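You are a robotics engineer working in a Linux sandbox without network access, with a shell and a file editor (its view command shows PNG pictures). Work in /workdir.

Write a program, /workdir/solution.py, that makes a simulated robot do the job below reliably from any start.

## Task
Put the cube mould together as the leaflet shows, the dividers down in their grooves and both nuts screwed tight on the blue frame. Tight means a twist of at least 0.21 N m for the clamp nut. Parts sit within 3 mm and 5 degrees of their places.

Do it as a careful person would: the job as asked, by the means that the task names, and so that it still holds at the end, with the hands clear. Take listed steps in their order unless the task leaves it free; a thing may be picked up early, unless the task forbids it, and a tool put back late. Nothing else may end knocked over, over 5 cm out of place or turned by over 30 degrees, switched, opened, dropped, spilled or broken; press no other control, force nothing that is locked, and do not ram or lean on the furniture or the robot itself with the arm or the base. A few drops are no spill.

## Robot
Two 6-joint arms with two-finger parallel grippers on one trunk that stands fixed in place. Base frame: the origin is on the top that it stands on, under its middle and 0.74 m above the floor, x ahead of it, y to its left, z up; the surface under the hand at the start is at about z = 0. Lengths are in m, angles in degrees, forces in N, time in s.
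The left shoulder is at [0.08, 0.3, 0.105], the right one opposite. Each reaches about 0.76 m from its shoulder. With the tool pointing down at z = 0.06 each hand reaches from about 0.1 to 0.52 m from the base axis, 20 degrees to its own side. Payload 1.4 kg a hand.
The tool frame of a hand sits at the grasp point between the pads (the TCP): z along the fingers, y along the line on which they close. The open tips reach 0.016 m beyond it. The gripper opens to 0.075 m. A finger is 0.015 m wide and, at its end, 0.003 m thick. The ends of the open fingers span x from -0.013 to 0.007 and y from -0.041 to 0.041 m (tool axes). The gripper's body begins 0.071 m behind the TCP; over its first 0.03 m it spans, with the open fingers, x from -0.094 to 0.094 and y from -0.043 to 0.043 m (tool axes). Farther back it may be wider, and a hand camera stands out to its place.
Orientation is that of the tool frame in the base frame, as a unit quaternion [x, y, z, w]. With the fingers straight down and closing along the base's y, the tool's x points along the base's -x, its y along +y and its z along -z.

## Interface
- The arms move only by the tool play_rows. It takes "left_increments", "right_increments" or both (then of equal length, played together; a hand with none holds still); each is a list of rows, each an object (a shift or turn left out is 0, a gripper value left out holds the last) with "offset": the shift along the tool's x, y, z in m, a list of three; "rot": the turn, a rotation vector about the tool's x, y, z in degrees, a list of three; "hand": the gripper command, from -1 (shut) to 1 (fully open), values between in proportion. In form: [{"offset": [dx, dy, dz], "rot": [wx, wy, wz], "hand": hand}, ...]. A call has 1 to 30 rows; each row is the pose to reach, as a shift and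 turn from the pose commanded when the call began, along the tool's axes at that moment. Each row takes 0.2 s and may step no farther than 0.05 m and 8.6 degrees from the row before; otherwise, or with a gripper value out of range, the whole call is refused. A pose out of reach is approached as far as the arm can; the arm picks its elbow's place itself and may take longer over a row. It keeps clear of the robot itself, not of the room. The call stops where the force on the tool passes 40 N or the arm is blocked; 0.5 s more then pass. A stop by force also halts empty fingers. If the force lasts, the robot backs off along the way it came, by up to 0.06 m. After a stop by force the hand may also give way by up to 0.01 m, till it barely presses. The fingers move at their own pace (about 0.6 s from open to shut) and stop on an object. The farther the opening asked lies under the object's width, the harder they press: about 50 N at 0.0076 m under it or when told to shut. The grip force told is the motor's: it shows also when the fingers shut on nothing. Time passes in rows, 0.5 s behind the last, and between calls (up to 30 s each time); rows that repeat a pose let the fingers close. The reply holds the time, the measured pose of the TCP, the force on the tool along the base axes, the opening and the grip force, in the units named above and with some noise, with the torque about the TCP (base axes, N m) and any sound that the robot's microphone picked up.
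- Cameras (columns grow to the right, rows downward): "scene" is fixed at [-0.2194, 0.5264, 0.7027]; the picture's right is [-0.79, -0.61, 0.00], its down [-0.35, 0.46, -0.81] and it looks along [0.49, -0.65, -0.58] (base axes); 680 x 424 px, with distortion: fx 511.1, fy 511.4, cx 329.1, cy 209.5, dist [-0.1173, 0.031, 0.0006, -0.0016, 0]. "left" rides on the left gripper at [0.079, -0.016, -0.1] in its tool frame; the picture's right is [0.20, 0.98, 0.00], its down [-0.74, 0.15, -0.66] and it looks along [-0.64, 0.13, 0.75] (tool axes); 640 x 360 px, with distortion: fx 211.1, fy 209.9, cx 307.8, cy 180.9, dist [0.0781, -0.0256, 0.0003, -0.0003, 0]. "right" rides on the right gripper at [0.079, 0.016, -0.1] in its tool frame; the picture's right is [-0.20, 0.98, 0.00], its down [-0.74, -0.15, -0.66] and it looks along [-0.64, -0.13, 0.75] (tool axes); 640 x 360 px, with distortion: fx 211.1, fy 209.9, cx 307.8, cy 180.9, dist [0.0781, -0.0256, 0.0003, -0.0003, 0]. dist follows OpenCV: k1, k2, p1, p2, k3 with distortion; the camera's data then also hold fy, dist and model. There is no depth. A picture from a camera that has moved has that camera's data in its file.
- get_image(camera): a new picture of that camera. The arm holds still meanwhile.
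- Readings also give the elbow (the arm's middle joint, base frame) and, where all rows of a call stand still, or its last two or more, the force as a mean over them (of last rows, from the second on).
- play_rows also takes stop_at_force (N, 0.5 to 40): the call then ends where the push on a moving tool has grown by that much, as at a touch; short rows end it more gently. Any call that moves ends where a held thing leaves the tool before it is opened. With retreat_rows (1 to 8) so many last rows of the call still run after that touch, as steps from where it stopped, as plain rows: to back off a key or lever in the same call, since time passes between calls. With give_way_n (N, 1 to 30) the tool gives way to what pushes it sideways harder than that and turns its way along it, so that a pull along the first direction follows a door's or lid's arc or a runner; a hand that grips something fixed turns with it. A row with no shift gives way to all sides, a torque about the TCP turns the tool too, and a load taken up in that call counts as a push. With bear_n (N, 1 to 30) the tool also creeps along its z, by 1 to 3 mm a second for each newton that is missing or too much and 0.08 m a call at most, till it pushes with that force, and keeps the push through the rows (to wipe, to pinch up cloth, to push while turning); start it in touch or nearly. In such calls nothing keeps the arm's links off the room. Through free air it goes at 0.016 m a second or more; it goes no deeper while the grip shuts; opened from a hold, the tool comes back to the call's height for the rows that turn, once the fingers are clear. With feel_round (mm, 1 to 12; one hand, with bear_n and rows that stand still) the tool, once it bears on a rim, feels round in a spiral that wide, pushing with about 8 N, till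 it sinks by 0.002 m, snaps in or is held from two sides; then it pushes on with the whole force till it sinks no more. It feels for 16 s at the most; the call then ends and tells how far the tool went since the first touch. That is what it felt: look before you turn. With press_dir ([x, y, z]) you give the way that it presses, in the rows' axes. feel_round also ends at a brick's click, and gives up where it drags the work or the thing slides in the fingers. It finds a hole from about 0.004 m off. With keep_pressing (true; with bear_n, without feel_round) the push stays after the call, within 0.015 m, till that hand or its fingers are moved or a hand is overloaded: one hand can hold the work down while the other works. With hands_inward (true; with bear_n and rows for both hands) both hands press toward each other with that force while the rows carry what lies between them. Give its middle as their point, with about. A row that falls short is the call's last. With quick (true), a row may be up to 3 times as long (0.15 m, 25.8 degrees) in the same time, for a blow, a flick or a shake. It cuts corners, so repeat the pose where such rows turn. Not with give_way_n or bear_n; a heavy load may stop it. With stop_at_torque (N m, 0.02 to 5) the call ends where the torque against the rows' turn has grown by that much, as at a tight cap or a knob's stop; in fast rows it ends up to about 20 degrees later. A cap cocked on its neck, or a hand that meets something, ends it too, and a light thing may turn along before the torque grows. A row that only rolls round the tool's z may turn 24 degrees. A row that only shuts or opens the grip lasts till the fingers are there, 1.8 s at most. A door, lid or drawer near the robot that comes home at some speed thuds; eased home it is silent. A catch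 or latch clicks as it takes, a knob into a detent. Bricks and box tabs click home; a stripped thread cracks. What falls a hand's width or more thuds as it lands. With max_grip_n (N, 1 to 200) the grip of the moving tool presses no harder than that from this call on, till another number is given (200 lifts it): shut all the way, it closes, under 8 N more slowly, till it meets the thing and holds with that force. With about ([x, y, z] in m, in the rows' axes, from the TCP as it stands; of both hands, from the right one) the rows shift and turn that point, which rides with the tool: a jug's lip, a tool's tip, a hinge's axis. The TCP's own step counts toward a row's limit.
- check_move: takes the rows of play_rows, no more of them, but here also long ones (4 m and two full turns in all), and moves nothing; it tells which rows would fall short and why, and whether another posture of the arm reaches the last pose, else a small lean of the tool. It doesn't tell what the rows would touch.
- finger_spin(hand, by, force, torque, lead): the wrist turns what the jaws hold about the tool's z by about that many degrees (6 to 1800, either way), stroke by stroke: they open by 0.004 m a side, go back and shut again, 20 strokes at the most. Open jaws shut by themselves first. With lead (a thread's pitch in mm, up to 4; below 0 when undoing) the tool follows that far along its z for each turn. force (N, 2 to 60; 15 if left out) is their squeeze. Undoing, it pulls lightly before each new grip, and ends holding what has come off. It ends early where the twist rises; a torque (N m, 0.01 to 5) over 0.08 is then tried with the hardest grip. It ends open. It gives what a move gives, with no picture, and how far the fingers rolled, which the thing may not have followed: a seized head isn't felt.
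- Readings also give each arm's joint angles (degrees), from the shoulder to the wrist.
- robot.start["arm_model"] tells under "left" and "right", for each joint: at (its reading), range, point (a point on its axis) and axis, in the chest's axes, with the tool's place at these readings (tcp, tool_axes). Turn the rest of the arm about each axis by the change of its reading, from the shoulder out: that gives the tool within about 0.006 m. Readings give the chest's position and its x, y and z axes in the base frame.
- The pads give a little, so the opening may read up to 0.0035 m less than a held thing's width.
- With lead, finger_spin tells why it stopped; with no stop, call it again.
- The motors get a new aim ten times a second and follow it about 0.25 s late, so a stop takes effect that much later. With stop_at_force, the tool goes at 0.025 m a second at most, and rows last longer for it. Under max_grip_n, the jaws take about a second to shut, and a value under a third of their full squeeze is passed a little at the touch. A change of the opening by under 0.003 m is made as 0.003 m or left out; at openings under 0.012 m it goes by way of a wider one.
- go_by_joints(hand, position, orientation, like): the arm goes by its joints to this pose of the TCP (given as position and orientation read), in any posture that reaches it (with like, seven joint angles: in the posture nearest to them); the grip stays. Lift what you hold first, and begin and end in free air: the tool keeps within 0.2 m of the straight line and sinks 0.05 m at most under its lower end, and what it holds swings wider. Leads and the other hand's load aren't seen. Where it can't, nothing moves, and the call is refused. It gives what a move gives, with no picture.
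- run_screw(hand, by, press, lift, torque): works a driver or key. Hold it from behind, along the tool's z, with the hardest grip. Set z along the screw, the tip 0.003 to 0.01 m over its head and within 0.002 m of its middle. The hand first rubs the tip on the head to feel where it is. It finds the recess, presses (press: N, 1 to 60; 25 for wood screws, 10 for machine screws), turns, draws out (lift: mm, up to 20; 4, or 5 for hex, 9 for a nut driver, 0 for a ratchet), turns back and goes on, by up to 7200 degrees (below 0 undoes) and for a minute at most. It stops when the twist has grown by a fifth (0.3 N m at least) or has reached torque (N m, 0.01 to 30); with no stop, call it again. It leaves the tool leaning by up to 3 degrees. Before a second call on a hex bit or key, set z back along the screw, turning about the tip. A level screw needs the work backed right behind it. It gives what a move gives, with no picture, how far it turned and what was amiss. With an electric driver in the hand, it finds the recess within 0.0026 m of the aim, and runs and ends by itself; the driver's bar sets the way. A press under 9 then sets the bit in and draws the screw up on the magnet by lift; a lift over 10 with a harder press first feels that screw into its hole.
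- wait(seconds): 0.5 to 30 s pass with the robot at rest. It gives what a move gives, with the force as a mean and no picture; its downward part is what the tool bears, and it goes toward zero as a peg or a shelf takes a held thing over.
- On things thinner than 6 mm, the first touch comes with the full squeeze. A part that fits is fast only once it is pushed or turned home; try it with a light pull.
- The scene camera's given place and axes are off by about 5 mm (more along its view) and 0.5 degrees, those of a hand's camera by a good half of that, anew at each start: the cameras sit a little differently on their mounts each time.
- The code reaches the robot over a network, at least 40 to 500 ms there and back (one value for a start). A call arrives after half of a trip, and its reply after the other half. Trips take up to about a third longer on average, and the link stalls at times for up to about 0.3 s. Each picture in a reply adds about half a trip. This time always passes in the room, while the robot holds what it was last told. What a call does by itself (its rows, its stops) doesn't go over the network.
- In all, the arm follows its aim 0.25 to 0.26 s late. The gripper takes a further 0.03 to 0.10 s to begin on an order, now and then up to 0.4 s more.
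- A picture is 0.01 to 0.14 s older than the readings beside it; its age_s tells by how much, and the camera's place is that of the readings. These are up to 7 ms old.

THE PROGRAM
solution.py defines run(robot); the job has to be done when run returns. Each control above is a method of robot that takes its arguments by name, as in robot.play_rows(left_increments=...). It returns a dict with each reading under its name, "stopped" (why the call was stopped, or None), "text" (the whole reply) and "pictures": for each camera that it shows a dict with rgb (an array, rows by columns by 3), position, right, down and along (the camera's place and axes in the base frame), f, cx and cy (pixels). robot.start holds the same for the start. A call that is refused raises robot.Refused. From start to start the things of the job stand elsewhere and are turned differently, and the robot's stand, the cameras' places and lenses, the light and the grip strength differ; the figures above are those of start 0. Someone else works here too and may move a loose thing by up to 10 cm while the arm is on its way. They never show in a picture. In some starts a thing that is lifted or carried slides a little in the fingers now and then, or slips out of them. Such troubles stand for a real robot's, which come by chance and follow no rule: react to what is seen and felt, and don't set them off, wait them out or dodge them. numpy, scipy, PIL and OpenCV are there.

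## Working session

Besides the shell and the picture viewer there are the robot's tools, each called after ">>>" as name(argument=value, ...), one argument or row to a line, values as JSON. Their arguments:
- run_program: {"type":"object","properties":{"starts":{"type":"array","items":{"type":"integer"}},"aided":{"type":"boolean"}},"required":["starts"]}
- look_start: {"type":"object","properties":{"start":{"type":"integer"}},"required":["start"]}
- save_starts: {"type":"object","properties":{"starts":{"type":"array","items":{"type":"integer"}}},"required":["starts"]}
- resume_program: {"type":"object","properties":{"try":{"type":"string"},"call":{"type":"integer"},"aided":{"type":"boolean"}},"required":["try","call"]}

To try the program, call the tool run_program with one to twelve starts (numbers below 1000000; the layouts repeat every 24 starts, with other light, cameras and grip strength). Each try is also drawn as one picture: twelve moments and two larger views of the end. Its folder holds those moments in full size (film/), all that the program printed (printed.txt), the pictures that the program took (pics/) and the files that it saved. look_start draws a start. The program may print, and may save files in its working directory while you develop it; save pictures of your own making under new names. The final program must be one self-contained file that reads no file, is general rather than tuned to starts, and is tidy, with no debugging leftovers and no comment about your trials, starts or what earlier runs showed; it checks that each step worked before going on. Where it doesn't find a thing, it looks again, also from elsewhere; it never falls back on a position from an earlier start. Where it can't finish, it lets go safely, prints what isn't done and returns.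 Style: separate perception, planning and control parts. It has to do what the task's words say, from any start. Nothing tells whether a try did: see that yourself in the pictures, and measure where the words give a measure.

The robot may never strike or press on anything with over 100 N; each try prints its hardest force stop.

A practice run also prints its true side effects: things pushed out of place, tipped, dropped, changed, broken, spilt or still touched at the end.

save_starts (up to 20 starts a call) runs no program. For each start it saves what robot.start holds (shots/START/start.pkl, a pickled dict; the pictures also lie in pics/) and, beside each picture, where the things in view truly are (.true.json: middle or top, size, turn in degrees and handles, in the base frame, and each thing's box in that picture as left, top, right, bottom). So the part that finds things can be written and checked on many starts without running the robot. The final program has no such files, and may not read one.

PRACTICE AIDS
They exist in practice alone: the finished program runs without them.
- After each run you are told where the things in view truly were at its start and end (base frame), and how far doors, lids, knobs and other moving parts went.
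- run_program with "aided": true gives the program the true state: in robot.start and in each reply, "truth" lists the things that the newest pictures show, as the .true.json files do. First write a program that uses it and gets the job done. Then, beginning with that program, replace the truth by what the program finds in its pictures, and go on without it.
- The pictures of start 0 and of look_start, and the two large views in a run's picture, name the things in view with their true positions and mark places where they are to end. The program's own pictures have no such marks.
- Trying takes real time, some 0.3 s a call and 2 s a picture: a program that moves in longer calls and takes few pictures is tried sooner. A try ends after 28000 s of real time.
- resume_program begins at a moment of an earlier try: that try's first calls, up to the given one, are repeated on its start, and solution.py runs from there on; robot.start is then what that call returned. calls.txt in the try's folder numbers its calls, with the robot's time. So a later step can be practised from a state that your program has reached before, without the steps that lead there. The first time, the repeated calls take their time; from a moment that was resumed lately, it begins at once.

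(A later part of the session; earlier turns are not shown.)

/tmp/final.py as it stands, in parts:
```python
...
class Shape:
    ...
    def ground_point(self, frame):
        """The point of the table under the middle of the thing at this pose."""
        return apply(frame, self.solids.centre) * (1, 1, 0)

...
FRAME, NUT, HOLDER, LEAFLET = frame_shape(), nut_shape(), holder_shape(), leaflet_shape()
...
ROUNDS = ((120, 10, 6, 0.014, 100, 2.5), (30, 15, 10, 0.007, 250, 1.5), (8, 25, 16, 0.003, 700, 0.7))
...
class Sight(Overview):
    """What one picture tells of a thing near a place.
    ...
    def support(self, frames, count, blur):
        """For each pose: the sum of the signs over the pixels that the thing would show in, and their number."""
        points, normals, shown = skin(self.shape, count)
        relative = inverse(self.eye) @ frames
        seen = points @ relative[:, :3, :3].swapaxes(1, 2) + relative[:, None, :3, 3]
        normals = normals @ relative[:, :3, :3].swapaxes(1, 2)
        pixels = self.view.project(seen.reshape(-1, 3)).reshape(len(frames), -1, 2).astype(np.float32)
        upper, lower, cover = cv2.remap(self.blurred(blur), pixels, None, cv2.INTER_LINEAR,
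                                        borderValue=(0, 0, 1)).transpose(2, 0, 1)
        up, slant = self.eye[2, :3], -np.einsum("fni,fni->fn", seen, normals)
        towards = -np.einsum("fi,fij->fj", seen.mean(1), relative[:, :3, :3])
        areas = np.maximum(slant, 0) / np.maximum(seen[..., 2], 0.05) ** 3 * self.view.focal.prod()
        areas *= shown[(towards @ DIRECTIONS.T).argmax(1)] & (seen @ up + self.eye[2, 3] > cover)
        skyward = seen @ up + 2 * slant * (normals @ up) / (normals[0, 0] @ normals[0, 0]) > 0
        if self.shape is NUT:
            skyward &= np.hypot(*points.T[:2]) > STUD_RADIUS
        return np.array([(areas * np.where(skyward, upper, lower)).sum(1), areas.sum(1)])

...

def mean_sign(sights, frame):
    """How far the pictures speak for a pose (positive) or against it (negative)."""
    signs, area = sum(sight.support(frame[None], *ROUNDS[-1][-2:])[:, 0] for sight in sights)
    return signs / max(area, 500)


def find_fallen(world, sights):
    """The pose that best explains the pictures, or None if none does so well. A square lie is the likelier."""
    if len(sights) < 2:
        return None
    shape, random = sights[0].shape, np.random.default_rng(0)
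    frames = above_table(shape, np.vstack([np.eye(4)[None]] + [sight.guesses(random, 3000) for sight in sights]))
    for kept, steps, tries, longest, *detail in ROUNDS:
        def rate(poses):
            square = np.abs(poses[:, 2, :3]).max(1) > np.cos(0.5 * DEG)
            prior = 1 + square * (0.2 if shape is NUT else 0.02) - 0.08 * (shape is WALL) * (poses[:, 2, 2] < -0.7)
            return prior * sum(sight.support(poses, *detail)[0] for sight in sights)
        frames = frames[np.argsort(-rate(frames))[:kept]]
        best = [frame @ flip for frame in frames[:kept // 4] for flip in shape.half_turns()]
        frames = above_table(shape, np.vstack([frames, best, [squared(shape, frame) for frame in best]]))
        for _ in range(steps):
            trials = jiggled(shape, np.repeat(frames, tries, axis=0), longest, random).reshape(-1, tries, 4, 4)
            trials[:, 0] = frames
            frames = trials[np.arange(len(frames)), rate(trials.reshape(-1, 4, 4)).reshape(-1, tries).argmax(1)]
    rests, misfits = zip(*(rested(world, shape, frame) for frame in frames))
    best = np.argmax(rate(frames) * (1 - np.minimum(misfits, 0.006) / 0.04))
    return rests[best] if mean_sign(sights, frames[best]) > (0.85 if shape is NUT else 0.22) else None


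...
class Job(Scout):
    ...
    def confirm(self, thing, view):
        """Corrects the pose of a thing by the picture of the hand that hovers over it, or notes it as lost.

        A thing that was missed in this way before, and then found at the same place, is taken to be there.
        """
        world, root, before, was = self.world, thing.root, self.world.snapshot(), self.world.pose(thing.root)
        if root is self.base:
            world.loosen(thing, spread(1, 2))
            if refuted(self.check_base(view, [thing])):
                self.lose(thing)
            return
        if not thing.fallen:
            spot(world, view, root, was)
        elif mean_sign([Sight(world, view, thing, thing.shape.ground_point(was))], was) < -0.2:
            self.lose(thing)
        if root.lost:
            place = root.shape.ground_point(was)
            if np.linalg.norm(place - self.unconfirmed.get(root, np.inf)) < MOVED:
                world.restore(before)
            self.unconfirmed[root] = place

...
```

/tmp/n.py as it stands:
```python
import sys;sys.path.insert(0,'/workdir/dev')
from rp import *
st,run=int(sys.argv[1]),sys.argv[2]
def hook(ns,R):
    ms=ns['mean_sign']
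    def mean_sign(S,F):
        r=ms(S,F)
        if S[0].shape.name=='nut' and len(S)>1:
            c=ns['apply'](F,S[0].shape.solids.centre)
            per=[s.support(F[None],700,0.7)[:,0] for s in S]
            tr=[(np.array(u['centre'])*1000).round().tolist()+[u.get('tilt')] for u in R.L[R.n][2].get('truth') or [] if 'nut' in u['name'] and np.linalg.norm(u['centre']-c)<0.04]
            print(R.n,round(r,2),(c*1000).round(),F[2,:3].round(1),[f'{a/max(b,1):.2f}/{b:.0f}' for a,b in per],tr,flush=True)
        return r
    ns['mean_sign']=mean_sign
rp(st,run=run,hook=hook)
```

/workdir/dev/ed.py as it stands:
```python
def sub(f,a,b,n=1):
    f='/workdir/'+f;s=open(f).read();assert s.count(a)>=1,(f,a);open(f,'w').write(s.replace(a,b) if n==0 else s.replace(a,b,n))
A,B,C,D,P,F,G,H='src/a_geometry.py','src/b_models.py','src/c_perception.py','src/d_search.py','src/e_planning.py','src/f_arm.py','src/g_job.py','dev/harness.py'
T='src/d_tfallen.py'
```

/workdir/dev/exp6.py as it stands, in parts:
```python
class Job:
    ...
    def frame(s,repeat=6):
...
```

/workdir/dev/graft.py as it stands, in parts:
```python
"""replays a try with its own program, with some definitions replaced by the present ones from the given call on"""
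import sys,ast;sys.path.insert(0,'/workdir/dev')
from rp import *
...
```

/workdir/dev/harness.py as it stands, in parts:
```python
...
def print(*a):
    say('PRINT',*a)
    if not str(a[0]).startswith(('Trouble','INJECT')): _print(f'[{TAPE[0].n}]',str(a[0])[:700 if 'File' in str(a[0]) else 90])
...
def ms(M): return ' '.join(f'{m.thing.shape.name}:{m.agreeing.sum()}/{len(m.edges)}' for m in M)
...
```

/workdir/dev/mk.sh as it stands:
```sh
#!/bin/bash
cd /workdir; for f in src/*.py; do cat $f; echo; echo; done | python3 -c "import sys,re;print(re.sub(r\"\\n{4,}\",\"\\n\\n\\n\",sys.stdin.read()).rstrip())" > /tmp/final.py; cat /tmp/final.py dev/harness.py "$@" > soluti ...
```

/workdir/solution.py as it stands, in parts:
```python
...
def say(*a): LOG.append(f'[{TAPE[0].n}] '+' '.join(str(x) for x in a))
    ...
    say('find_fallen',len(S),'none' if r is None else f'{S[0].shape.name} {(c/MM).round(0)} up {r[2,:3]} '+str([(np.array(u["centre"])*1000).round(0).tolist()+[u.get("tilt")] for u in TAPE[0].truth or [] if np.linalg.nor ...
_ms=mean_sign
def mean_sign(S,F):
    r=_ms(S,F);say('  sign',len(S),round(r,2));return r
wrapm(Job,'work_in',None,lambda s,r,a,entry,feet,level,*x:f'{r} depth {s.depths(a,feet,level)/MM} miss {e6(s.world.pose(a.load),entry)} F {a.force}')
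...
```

```bash
cd /workdir; sed -n 1,140p src/d_search.py
```

```text
# ======================================================================================
# Perception: finding things on the table
# ======================================================================================

CELL = 4 * MM
WOOD, DARK, LIGHT, BLUE, BRASS = 1, 2, 4, 8, 16
COLOURS = {BASE: DARK, FRAME: BLUE, HOLDER: DARK, WALL: LIGHT, NUT: DARK, DIVIDER: BRASS}
TABLE_X, TABLE_Y = np.arange(-0.24, 1.0, CELL), np.arange(-0.92, 0.88, CELL)
GOOD_SCORE = 0.45
# By how much more of its edges a thing has to agree before it is taken to be turned half round.
HALF_TURN_ODDS = {WALL: 0.02, BASE: 0.2, HOLDER: 0.2}
Fit = collections.namedtuple("Fit", "merit score share place snapshot")


def lattice(xs, ys):
    return np.stack(np.meshgrid(xs, ys, indexing="ij"), axis=-1).reshape(-1, 2)


def some(points, count):
    return points[np.random.default_rng(0).permutation(len(points))[:count]]


PATCHES = np.array([middle + lattice(*[np.linspace(-0.08, 0.08, 5)] * 2)
                    for middle in lattice(np.arange(0.06, 0.75, 0.11), np.arange(-0.66, 0.67, 0.11))
                    if min(np.linalg.norm(middle - FOOT[side][:2]) for side in SIDES) < 0.68])


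class Probes:
    """Points (x, y) at which certain colours should show.

    They lie at a height. Probes beside a thing face outward, and lie on the table where they face the eye.
    """

    def __init__(self, points, height, colours, outward=None):
        self.points, self.height, self.colours, self.outward = points, height, colours, outward


class Pattern:
    """How a thing on the table looks: probes on it, and probes on the bare table round it."""

    def __init__(self, yaws, on, around):
        self.yaws, self.parts = np.array(yaws) * DEG, (on, around)


@functools.cache
def standing_pattern(shape, load_colours):
    """The pattern of a thing that stands on the table, with things of these colours on it."""
    bodies = sorted(shape.solids.bodies, key=lambda body: -body[:, 2].max())
    corners = np.vstack(bodies)
    low, high = corners.min(0) - 0.014, corners.max(0) + 0.014
    points = lattice(np.arange(low[0], high[0], 2 * MM), np.arange(low[1], high[1], 2 * MM))
    (outside, tops, edge_tops, facing) = np.full(len(points), np.inf), *np.zeros((3, len(points)))
    for body in bodies:
        sides = ConvexHull(body[:, :2]).equations
        distances = points @ sides[:, :2].T + sides[:, 2]
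        distance, top = distances.max(1), round(body[:, 2].max(), 3)
        tops[(distance < max(-4.5 * MM, 0.6 * distance.min())) & (outside > 0)] = top
        nearer = distance < outside - 1e-6
        edge_tops[nearer] = top
        facing[nearer] = (np.arctan2(sides[:, 1], sides[:, 0]) / (45 * DEG)).round()[distances.argmax(1)][nearer] % 8
        outside = np.minimum(outside, distance)
    inner, ring = some(np.flatnonzero(tops), 60), some(np.flatnonzero((outside > 5 * MM) & (outside < 12 * MM)), 60)
    on = [Probes(points[inner[tops[inner] == top]], top, COLOURS[shape] | load_colours) for top in set(tops[inner])]
    around = [Probes(points[ring[(edge_tops[ring] == top) & (facing[ring] == way)]], top, WOOD | load_colours,
                     way * 45 * DEG) for top, way in set(zip(edge_tops[ring], facing[ring]))]
    return Pattern([0] if shape is NUT else range(0, 180, 3), on, around)


@functools.cache
def leaflet_pattern():
    def row(xs, up, colours):
        points = apply(BOARD, [(x, up, 0) for x in xs])
        return Probes(points[:, :2], points[0, 2], colours)
    across, picture = np.linspace(-0.2, 0.2, 11), np.linspace(0.07, 0.185, 10)
    paper = [row(across, 0.01, LIGHT), row(across[[0, 1, 2, 3, 5, 6, 10]], 0.128, LIGHT), row(across[6:], 0.275, LIGHT)]
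    ink = [row(picture, 0.042, DARK | BLUE), row(picture, 0.08, DARK | BLUE),
           row(np.linspace(-0.06, 0.03, 8), 0.07, DARK | BLUE), row(np.linspace(-0.175, -0.115, 5), 0.185, DARK)]
    return Pattern(range(0, 360, 3), paper + ink, [Probes(lattice(across, (-0.108, -0.118)), 0.0, WOOD)])


class Overview:
    """A picture laid out over the table, without the parts that the robot and the known things hide."""

    def __init__(self, world, view):
        self.view, self.eye, self.maps = view, world.locate_camera(view)[0], {}
        colours = cv2.GaussianBlur(view.colours, (0, 0), 0.6)
        light = colours.mean(2)
        cool = (colours[..., 2] - colours[..., 0]) / (light + 0.05)
        self.kinds = np.select([cool > 0.8, cool < -0.3, light < 0.36, cool < 0.18, light < 0.7],
                               [BLUE, BRASS, DARK, WOOD, DARK], LIGHT)
        self.grid = [(np.arange(size // 3) + 0.5) * size / (size // 3) - 0.5 for size in view.size]
        self.rays = view.rays(lattice(*self.grid)) @ self.eye[:3, :3].T
        hidden = world.hidden(view, self.eye, self.spots(0.0), margin=3 * MM)
        self.clear = self.image(~hidden & (-unit(self.rays)[:, 2] > 0.25))

    def spots(self, height):
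        """Where the rays of a grid of pixels meet a level plane."""
        return self.eye[:3, 3] + self.rays * (self.eye[2, 3] - height) / np.maximum(-self.rays[:, 2:], 0.05)

    def image(self, values):
        """An image from values on that grid."""
        return cv2.resize(np.float32(values).reshape(len(self.grid[0]), -1).T, tuple(self.view.size))

    def sample(self, image, cells, height=0.0):
        """What an image holds at these cells (rows, columns, x and y) of a level plane."""
        points = np.c_[cells.reshape(-1, 2), np.full(cells.size // 2, height)]
        pixels = self.view.project(apply(inverse(self.eye), points)).astype(np.float32)
        return cv2.remap(image, pixels.reshape(cells.shape), None, cv2.INTER_LINEAR)

    def shows(self, patches):
        """Which patches of the table show almost whole, and from near enough."""
        if not len(patches):
            return np.zeros(0, bool)
        near = np.linalg.norm(patches.mean(1) - self.eye[:2, 3], axis=1) < 0.0022 * self.view.focal[0]
        return near & (self.sample(self.clear, patches).mean(1) > 0.85)

    def evidence(self, height, colours, outward=None):
        """A map of the table: 1 where these colours show, negative where others do, and 0 where nothing does."""
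        key = height, colours, outward
        if key not in self.maps and outward is None:
            image = np.where(self.kinds & colours, 1, -1.5).astype(np.float32) * self.clear
            self.maps[key] = self.sample(image, lattice(TABLE_X, TABLE_Y).reshape(len(TABLE_X), -1, 2), height)
        elif key not in self.maps:
            x, y = np.cos(outward * DEG), np.sin(outward * DEG)
            beyond = (TABLE_X[:, None] - self.eye[0, 3]) * x + (TABLE_Y - self.eye[1, 3]) * y > 0
            self.maps[key] = np.where(beyond, self.evidence(height, colours), self.evidence(0.0, colours))
        return self.maps[key]

    def places(self, pattern, count=3):
        """The scores and the poses at which a pattern fits best."""
        border = int(max(np.hypot(*probes.points.T).max() for part in pattern.parts for probes in part) / CELL) + 2
        rows, columns = len(TABLE_X) - 2 * border, len(TABLE_Y) - 2 * border
        best, yaws = np.zeros((2, rows, columns), np.float32)
        for yaw in pattern.yaws:
            score = np.ones_like(best)
            for part in pattern.parts:
                total = np.zeros_like(best)
                for probes in part:
                    outward = None if probes.outward is None else round((probes.outward + yaw) / DEG / 15) % 24 * 15
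                    evidence = self.evidence(probes.height, probes.colours, outward)
```

```bash
cd /workdir; export OMP_NUM_THREADS=1; python3 - <<'E'
s=open('/tmp/n.py').read()
s=s.replace("            tr=[","""            import copy
            def plain(s):
                p=copy.copy(s);B=s.blurred(0.7).copy();B[...,:2]=B[...,:2].mean(2,keepdims=True);p.blurred=lambda b:B;return p
            pl=ms([plain(s) for s in S],F) if 0 else (lambda x:x[0]/max(x[1],500))(sum(plain(s).support(F[None],700,0.7)[:,0] for s in S))
            tr=[""").replace("print(R.n,round(r,2),","print(R.n,round(r,2),'plain',round(pl,2),")
open('/tmp/n.py','w').write(s)
E
(python3 /tmp/n.py 5 045 > /tmp/n5.txt 2>&1 &) ; (python3 /tmp/n.py 0 045; python3 /tmp/n.py 4 045) > /tmp/n0.txt 2>&1; sleep 45; cat /tmp/n5.txt /tmp/n0.txt | cut -c1-170
```

```text
459 1.13 plain 0.77 [ 363. -214.    8.] [ 0.  0. -1.] ['1.00/23', '1.14/990', '0.00/0'] [[369.0, -213.0, 8.0, 180]]
463 1.38 plain 0.79 [ 363. -214.   10.] [ 0. -0. -1.] ['0.77/15', '1.13/1003', '0.00/0', '1.32/765', '1.81/742'] [[369.0, -213.0, 8.0, 180]]
491 0.73 plain 0.58 [362. 148.  15.] [-0.  1. -0.] ['0.89/459', '0.73/409', '0.62/582'] [[369.0, 147.0, 15.0, 90]]
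498 0.29 plain -0.12 [ 264. -162.   14.] [-0.3 -1.   0.1] ['0.29/1373', '0.36/680', '0.08/249'] []
506 0.14 plain -0.02 [ 88. 248. 125.] [ 0. -0. -1.] ['0.25/4465', '0.00/844', '-0.02/2085'] []
512 0.0 plain 0.0 [0. 0. 8.] [0. 0. 1.] ['0.00/0', '0.00/0', '0.00/0'] []
519 0.37 plain -0.02 [ 216. -182.   17.] [-0.9  0.  -0.5] ['-0.98/13', '0.15/430', '0.51/783'] []
525 0.49 plain -0.05 [ 500. -196.   51.] [-1. -0.  0.] ['0.59/989', '0.19/355', '0.00/0'] []
532 0.15 plain -0.01 [-26. 274. 116.] [-0.  0. -1.] ['0.00/0', '0.25/3995', '-0.01/2585'] []
539 0.52 plain 0.0 [ -1. -82. 142.] [ 0.2  0.9 -0.5] ['0.00/0', '0.00/735', '0.62/3464'] []
545 0.44 plain 0.17 [ 260. -222.   67.] [ 0.1 -0.8  0.5] ['0.43/792', '0.47/1386', '0.42/1102'] []
551 0.72 plain 0.08 [ 259. -220.   80.] [ 0.9 -0.   0.5] ['1.05/483', '0.25/94', '0.35/326'] []
558 0.68 plain -0.08 [ 495. -271.   41.] [0.6 0.8 0.1] ['0.93/419', '0.40/231', '0.26/98'] []
564 0.31 plain -0.01 [ 268. -220.   36.] [-0.5  0.6  0.5] ['0.48/733', '0.52/869', '0.03/1034'] []
570 0.6 plain 0.0 [ 320. -328.   15.] [ 1. -0.  0.] ['0.60/1047', '0.00/0', '0.00/0'] []
576 0.7 plain -0.02 [ 345. -372.   17.] [ 1. -0.  0.] ['0.71/370', '0.00/0', '0.68/374'] []
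583 0.52 plain -0.0 [ 132. -549.   35.] [-0. -1. -0.] ['-0.03/510', '0.84/1155', '0.30/424'] []
589 0.13 plain 0.02 [ 420. -337.    8.] [ 0. -0. -1.] ['0.00/0', '0.05/1097', '0.24/837'] []
595 0.83 plain -0.03 [ 105. -582.   18.] [-0.6 -0.   0.8] ['0.28/263', '1.03/1278', '-0.07/114'] []
602 0.36 plain -0.01 [ 355. -400.   14.] [-0.5  0.1  0.9] ['0.00/0', '0.45/403', '0.00/0'] []
608 0.7 plain -0.01 [ 150. -530.   39.] [ 0.5 -0.8 -0.3] ['0.24/360', '0.86/1042', '0.69/449'] []
614 0.0 plain 0.0 [0. 0. 8.] [0. 0. 1.] ['0.00/0', '0.00/0', '0.00/0'] []
621 0.7 plain -0.0 [ 162. -519.   19.] [0.8 0.1 0.6] ['1.03/946', '0.40/541', '0.33/385'] []
627 0.0 plain 0.0 [0. 0. 8.] [0. 0. 1.] ['0.00/0', '0.00/0', '0.00/0'] []
480 1.57 plain 0.81 [ 399. -166.    8.] [ 0. -0.  1.] ['1.46/626', '1.49/528', '1.76/580'] [[398.0, -169.0, 8.0, 0]]
484 1.66 plain 0.81 [ 399. -167.    8.] [0. 0. 1.] ['1.41/621', '1.37/526', '1.84/580', '1.79/658', '1.82/729'] [[398.0, -169.0, 8.0, 0]]
532 1.33 plain 0.7 [401.  25.   8.] [0. 0. 1.] ['1.16/493', '1.30/796', '1.52/533'] [[404.0, 21.0, 8.0, 0]]
536 1.24 plain 0.72 [402.  25.   8.] [-0.  0.  1.] ['1.07/492', '1.35/788', '1.42/532', '1.13/660', '1.21/671'] [[404.0, 21.0, 8.0, 0]]
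364 1.53 plain 0.76 [ 96. 132.   8.] [-0. -0.  1.] ['1.26/452', '1.87/829', '1.26/594'] [[96.0, 133.0, 8.0, 0]]
368 1.39 plain 0.74 [ 96. 132.   8.] [-0.  0.  1.] ['1.14/491', '1.86/824', '1.29/583', '1.16/678', '1.29/507'] [[96.0, 133.0, 8.0, 0]]
```

```bash
cd /workdir; for x in "11 373 402" "2 55 100" "7 190 216" "8 101 142" "9 237 300"; do set -- $x; echo "== $1"; awk -F'[][]' -v a=$2 -v b=$3 '$2>=a && $2<=b' runs/045_start$1/log.txt | grep -v "search\|check_base" | cut -c1-150; done
```

```text
== 11
[373] SOUND ['heard: thud']
[373] PRINT INJECT frame (0.302,-0.261,0.145,-175)
[374] PRINT Trouble: the frame is no longer in the hand
[383]   sign 3 0.78
[383] find_fallen 3 frame [ 293. -306.    6.] up [0. 0. 1.] [[291.0, -304.0, 6.0, 0]]
[387]   sign 5 0.78
[387] find_fallen 5 frame [ 294. -306.    7.] up [-0. -0.  1.] [[291.0, -304.0, 6.0, 0]]
[389]   spot right frame (0.292,-0.306,0.000,-13)  [-2.7 -0.5  0.  -0.   0.  -0.2]
[389] hold frame right cost 0.4 -> base (0.000,0.000,0.062,0) up [0. 0. 1.]
[389] take_up frame right lean 0 at [-3.  33.  17.5] width 16 fallen False
[391]   spot right frame (0.293,-0.306,0.000,-13)  [ 1.1  0.2  0.   0.   0.  -0.3]
[399]   close_on False gap 0.0399 miss [-1.   6.7 -0.5 -2.1  0.   0. ]
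[400] PRINT Trouble: the frame was not gripped
== 2
[55] PRINT INJECT wall (0.416,0.264,0.115,-103)
[56] PRINT Trouble: the wall is no longer in the hand
[65]   sign 3 0.87
[65] find_fallen 3 wall [400. 353.  18.] up [-0.01 -1.   -0.  ] [[401.0, 348.0, 14.0, 95]]
[69]   sign 5 0.88
[69] find_fallen 5 wall [401. 357.  19.] up [ 0.    1.   -0.01] [[401.0, 348.0, 14.0, 95]]
[69] hand_over left cost 13.8 (0.238,0.122,0.185,9)
[69] take_up wall left lean 15 at [-52.1   10.77  25.  ] width 50 fallen True
[71]   sign 1 0.58
[77]   close_on True gap 0.0502 miss [-0.1  0.   2.5 -0.  -0.1 -0.4]
[79]   take_up gap 0.0497 sag [ 1.26 -0.02  9.97] F [ 0.4 -1.  -3.9] M [ 0.16 -0.13  0.01]
[87]   load False wall:9/140 [-0. -0. -0.]
[90]   load False wall:15/129 [-0. -0. -0.]
[95]   close_on False gap 0.0418 miss [-17.9   4.    3.1  -1.4  -4.   -3.8]
[96] PRINT Trouble: the wall was not taken over
[97] hand_over left cost 4.6 (0.194,0.137,0.133,31)
== 7
[190] PRINT INJECT divider (0.333,-0.061,0.143,56)
[191] PRINT Trouble: the divider is no longer in the hand
[200]   sign 3 0.91
[200] find_fallen 3 divider [295. -57.  15.] up [-1.   -0.01 -0.  ] [[305.0, -58.0, 15.0, 90]]
[204]   sign 5 0.8
[204] find_fallen 5 divider [292. -58.  32.] up [-1.  0.  0.] [[305.0, -58.0, 15.0, 90]]
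[204] hold divider right cost 2.9 -> table (0.142,0.135,0.003,53) up [-1.  0.  0.]
[204] take_up divider right lean 12 at [-14.91  -2.93  25.  ] width 50 fallen True
[206]   sign 1 0.23
[212]   close_on False gap 0.0716 miss [-0.3 -0.2  1.5  0.  -0.3  0.3]
[213] PRINT Trouble: the divider was not gripped
== 8
[101] PRINT INJECT wall (0.263,0.161,0.131,59)
[102] PRINT Trouble: the wall is no longer in the hand
[111]   sign 3 0.78
[111] find_fallen 3 wall [246. 218.  17.] up [ 0.08  1.   -0.01] [[250.0, 217.0, 17.0, 92]]
[115]   sign 5 0.75
[115] find_fallen 5 wall [246. 218.  17.] up [ 0.08  1.   -0.05] [[250.0, 217.0, 17.0, 92]]
[115] hand_over left cost 12.2 (0.182,-0.081,0.140,-4)
[115] take_up wall left lean 6 at [-52.    9.5  25. ] width 50 fallen True
[117]   sign 1 0.81
[122]   close_on True gap 0.0499 miss [ 0.3 -0.3  0.7  0.   0.2  0. ]
[124]   take_up gap 0.0499 sag [-1.17 -2.26  5.74] F [ 0.   0.8 -4.6] M [ 0.16 -0.15 -0.02]
[132]   load True wall:100/141 [-0.   0.1  1.1]
[134]   load True wall:99/145 [0.2 0.1 1. ]
[136]   close_on True gap 0.0158 miss [-0.8 -0.7 -1.   0.4 -0.5  0.1]
[139] PRINT Trouble: the left arm fell short of its way
[139] hold wall right cost 0.0 -> table (0.305,-0.039,0.000,15) up [0. 0. 1.]
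== 9
[237] PRINT INJECT divider (0.252,-0.028,0.089,85)
[238] PRINT Trouble: the divider is no longer in the hand
[247]   sign 3 0.9
[247] find_fallen 3 divider [ 311. -131.    3.] up [ 1.  0. -0.] [[316.0, -127.0, 3.0, 90]]
[251]   sign 5 0.92
[251] find_fallen 5 divider [ 311. -131.    3.] up [ 1.    0.01 -0.  ] [[316.0, -127.0, 3.0, 90]]
[251] hold divider right cost 0.2 -> table (0.162,0.144,0.003,154) up [-1.  0.  0.]
[251] take_up divider right lean 6 at [-14.34   0.    22.02] width 57 fallen True
[253]   sign 1 0.85
[260]   close_on True gap 0.0559 miss [ 0.3 -1.1 -0.3  0.3  0.  -0.3]
[262]   take_up gap 0.0559 sag [-0.43 -0.01  5.15] F [ 0.6 -1.1 -1.8] M [-0.01  0.02 -0.01]
[269]   press_down miss [-4.1 -1.6  1.2 -0.1 -0.2 -0.4] F [1.5 3.6 5.5]
[281]   sign 3 0.84
[281] find_fallen 3 divider [137. 158.   3.] up [-1.    0.   -0.01] [[147.0, 160.0, 3.0, 90]]
[285]   sign 5 0.86
[285] find_fallen 5 divider [137. 159.   3.] up [ 1. -0.  0.] [[147.0, 160.0, 3.0, 90]]
[285] hold divider left cost 6.7 -> table (0.352,0.467,0.000,156) up [0. 0. 1.]
[285] take_up divider left lean 42 at [-14.37   0.    10.77] width 57 fallen True
[287]   sign 1 0.48
[291] PRINT Trouble: the left arm fell short of its way
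[292] hold divider left cost 10.7 -> table (0.352,0.467,0.000,156) up [0. 0. 1.]
[292] take_up divider left lean 48 at [-13.71   0.    10.99] width 57 fallen True
[294]   sign 1 0.19
[296] PRINT Trouble: the left arm fell short of its way
[297] hold divider left cost 0.0 -> table (0.375,0.457,0.003,156) up [-1.  0.  0.]
[297] take_up divider left lean 0 at [-13.8   0.   22. ] width 57 fallen True
[299]   sign 1 0.83
```

```bash
cd /workdir; cat > /tmp/e.py <<'E'
import sys;sys.path.insert(0,'/workdir/dev')
from ed import *
sub(T,'''        """For each pose: the sum of the signs over the pixels that the thing would show in, and their number."""''',
'''        """For each pose, over the pixels that the thing would show in: the sums of its signs, of their mean and of 1."""'''.replace(', over the pixels that the thing would show in: the sums of its signs, of their mean and of 1.',', three sums over the thing\'s pixels: of the sign that fits, of both signs\' mean, and of 1.'))
sub(T,'''        return np.array([(areas * np.where(skyward, upper, lower)).sum(1), areas.sum(1)])''',
'''        return np.array([(areas * signs).sum(1) for signs in (np.where(skyward, upper, lower), (upper + lower) / 2, 1)])''')
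sub(T,'''def mean_sign(sights, frame):
    """How far the pictures speak for a pose (positive) or against it (negative)."""
    signs, area = sum(sight.support(frame[None], *ROUNDS[-1][-2:])[:, 0] for sight in sights)
    return signs / max(area, 500)
''','''def mean_signs(sights, frame):
    """How far the pictures speak for a pose (positive) or against it (negative), with and without the shading."""
    *signs, area = sum(sight.support(frame[None], *ROUNDS[-1][-2:])[:, 0] for sight in sights)
    return np.divide(signs, max(area, 500))
''')
sub(T,'''    return rests[best] if mean_sign(sights, frames[best]) > (0.85 if shape is NUT else 0.22) else None''',
'''    enough = (0.85, 0.4) if shape is NUT else (0.22, np.inf)
    return rests[best] if (mean_signs(sights, frames[best]) > enough).any() else None''')
sub(G,'elif mean_sign([Sight(world, view, thing, thing.shape.ground_point(was))], was) < -0.2:','elif mean_signs([Sight(world, view, thing, thing.shape.ground_point(was))], was)[0] < -0.2:')
sub(H,'''_ms=mean_sign
def mean_sign(S,F):
    r=_ms(S,F);say('  sign',len(S),round(r,2));return r''','''_ms=mean_signs
def mean_signs(S,F):
    r=_ms(S,F);say('  sign',len(S),r);return r''')
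E
python3 /tmp/e.py; dev/mk.sh dev/inj2.py; awk 'length>120' /tmp/final.py; grep -n "mean_sign\b" solution.py
cat > /tmp/is.sh <<'E'
cd /workdir; for d in runs/$1_start*; do echo "$(basename $d): $(grep -E 'Trouble|INJECT|Giving' $d/log.txt | sed -E 's/PRINT Trouble: //;s/PRINT INJECT (\w+).*/*\1/;s/the //g;s/(left|right) arm was stopped: stopped in row [0-9]+ \((left|right) hand\): //;s/held thing left.*/SLIP/;s/is not where it was/moved/' | grep -v "no longer in" | cut -c1-60 | tr '\n' ';' | cut -c1-500)"; done; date
E
chmod +x /tmp/is.sh; awk -F'[][]' '$2>=97 && $2<=200' runs/045_start2/log.txt | grep -v "search\|check_base" | cut -c1-150 | head -40
```

```text
[97] hand_over left cost 4.6 (0.194,0.137,0.133,31)
[105]   load True wall:6/132 [  4.2   9.  -17. ]
[108]   load True wall:150/185 [  4.2   9.3 -17. ]
[111]   close_on True gap 0.0158 miss [-0.3 -0.8  0.6 -0.2 -0.   0.1]
[115]   hand_over done
[115] hold wall right cost 0.2 -> table (0.245,-0.292,0.000,-130) up [0. 0. 1.]
[123]   press_down miss [-2.5  1.5  0.2  0.3  0.6  0.1] F [-3.5 -3.3 11.2]
[134]   sign 3 0.43
[134] find_fallen 3 wall [ 248. -291.   25.] up [-0.    0.01  1.  ] [[236.0, -292.0, 25.0, 0]]
[138]   sign 5 0.54
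[138] find_fallen 5 wall [ 249. -291.   25.] up [ 0. -0.  1.] [[236.0, -292.0, 25.0, 0]]
[140]   spot right wall (0.249,-0.288,0.000,-130)  [-2.6 -1.8  0.  -0.  -0.   0.2]
[140] hold wall right cost 1.4 -> table (0.165,0.216,0.000,-105) up [0. 0. 1.]
[140] take_up wall right lean 24 at [ 2.74 -0.   35.78] width 16 fallen False
[142]   spot right wall (0.250,-0.291,-0.000,-130)  [ 1.7  2.9 -0.  -0.   0.   0.4]
[147]   close_on True gap 0.0158 miss [ 0.1 -0.1  0.1  0.1 -0.1  0.1]
[149]   take_up gap 0.0158 sag [6.   0.26 5.86] F [-1.  -0.5 -3.9] M [-0.03 -0.01 -0.06]
[151]   load True wall:62/104 [ 0.7 -0.9  0.2]
[156]   press_down miss [-0.8 -0.2  1.8 -0.1  1.5  0. ] F [0.1 2.1 4.8]
[160]   spot right wall (0.166,0.215,-0.000,-105)  [ 0.9  1.4 -0.  -0.   0.   0.1]
[160] hold wall left cost 0.1 -> base (0.000,0.033,0.012,0) up [0. 0. 1.]
[160] take_up wall left lean 0 at [-3.  0. 37.] width 16 fallen False
[163]   spot left wall (0.163,0.219,-0.000,-106)  [-2.9 -3.3 -0.   0.  -0.  -0.5]
[168]   close_on True gap 0.0158 miss [ 0.2 -0.2  1.4  0.4  0.4  0. ]
[170]   take_up gap 0.0158 sag [ 1.1  -1.26  4.2 ] F [-0.2  0.5 -5.3] M [ 0.06 -0.05 -0.02]
[172]   load True wall:75/85 [-1.9 -0.8 -2.5]
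[177]   load True wall:74/87 [-1.9 -1.  -2.7]
[181]   work_in True depth [0.58 0.92] miss [ 0.8 -0.5  4.8 -0.4 -0.1 -0.2] F [ 1.3 -0.3 -2.5]
[182]   load True wall:74/87 [-1.9 -1.1 -2.8]
[183]   work_in True depth [1.41] miss [ 1.1  0.4  5.6 -0.3 -0.7 -0.6] F [ 0.  -0.1 -3.3]
[187]   work_in True depth [0.25] miss [ 1.2  0.8  6.7 -0.3 -1.1 -0.2] F [-1.5  0.  -1.7]
[188]   press_down miss [ 1.4  0.5  1.8 -0.4 -1.3 -0.2] F [ 0.6 -0.5  3.8]
[192]   put_in wall [ 0.1  0.   0.  -0.1 -0.3  0.2]
[192] hold wall left cost 7.6 -> base (0.000,-0.033,0.012,180) up [0. 0. 1.]
[192] take_up wall left lean 54 at [ 1.76 -0.   34.57] width 16 fallen False
[194]   spot left wall (0.714,0.237,0.000,154)  [-1.6 -2.   0.   0.   0.  -0.2]
[199]   close_on True gap 0.0158 miss [-0.6 -0.2  0.3  0.  -0.   0.2]
```

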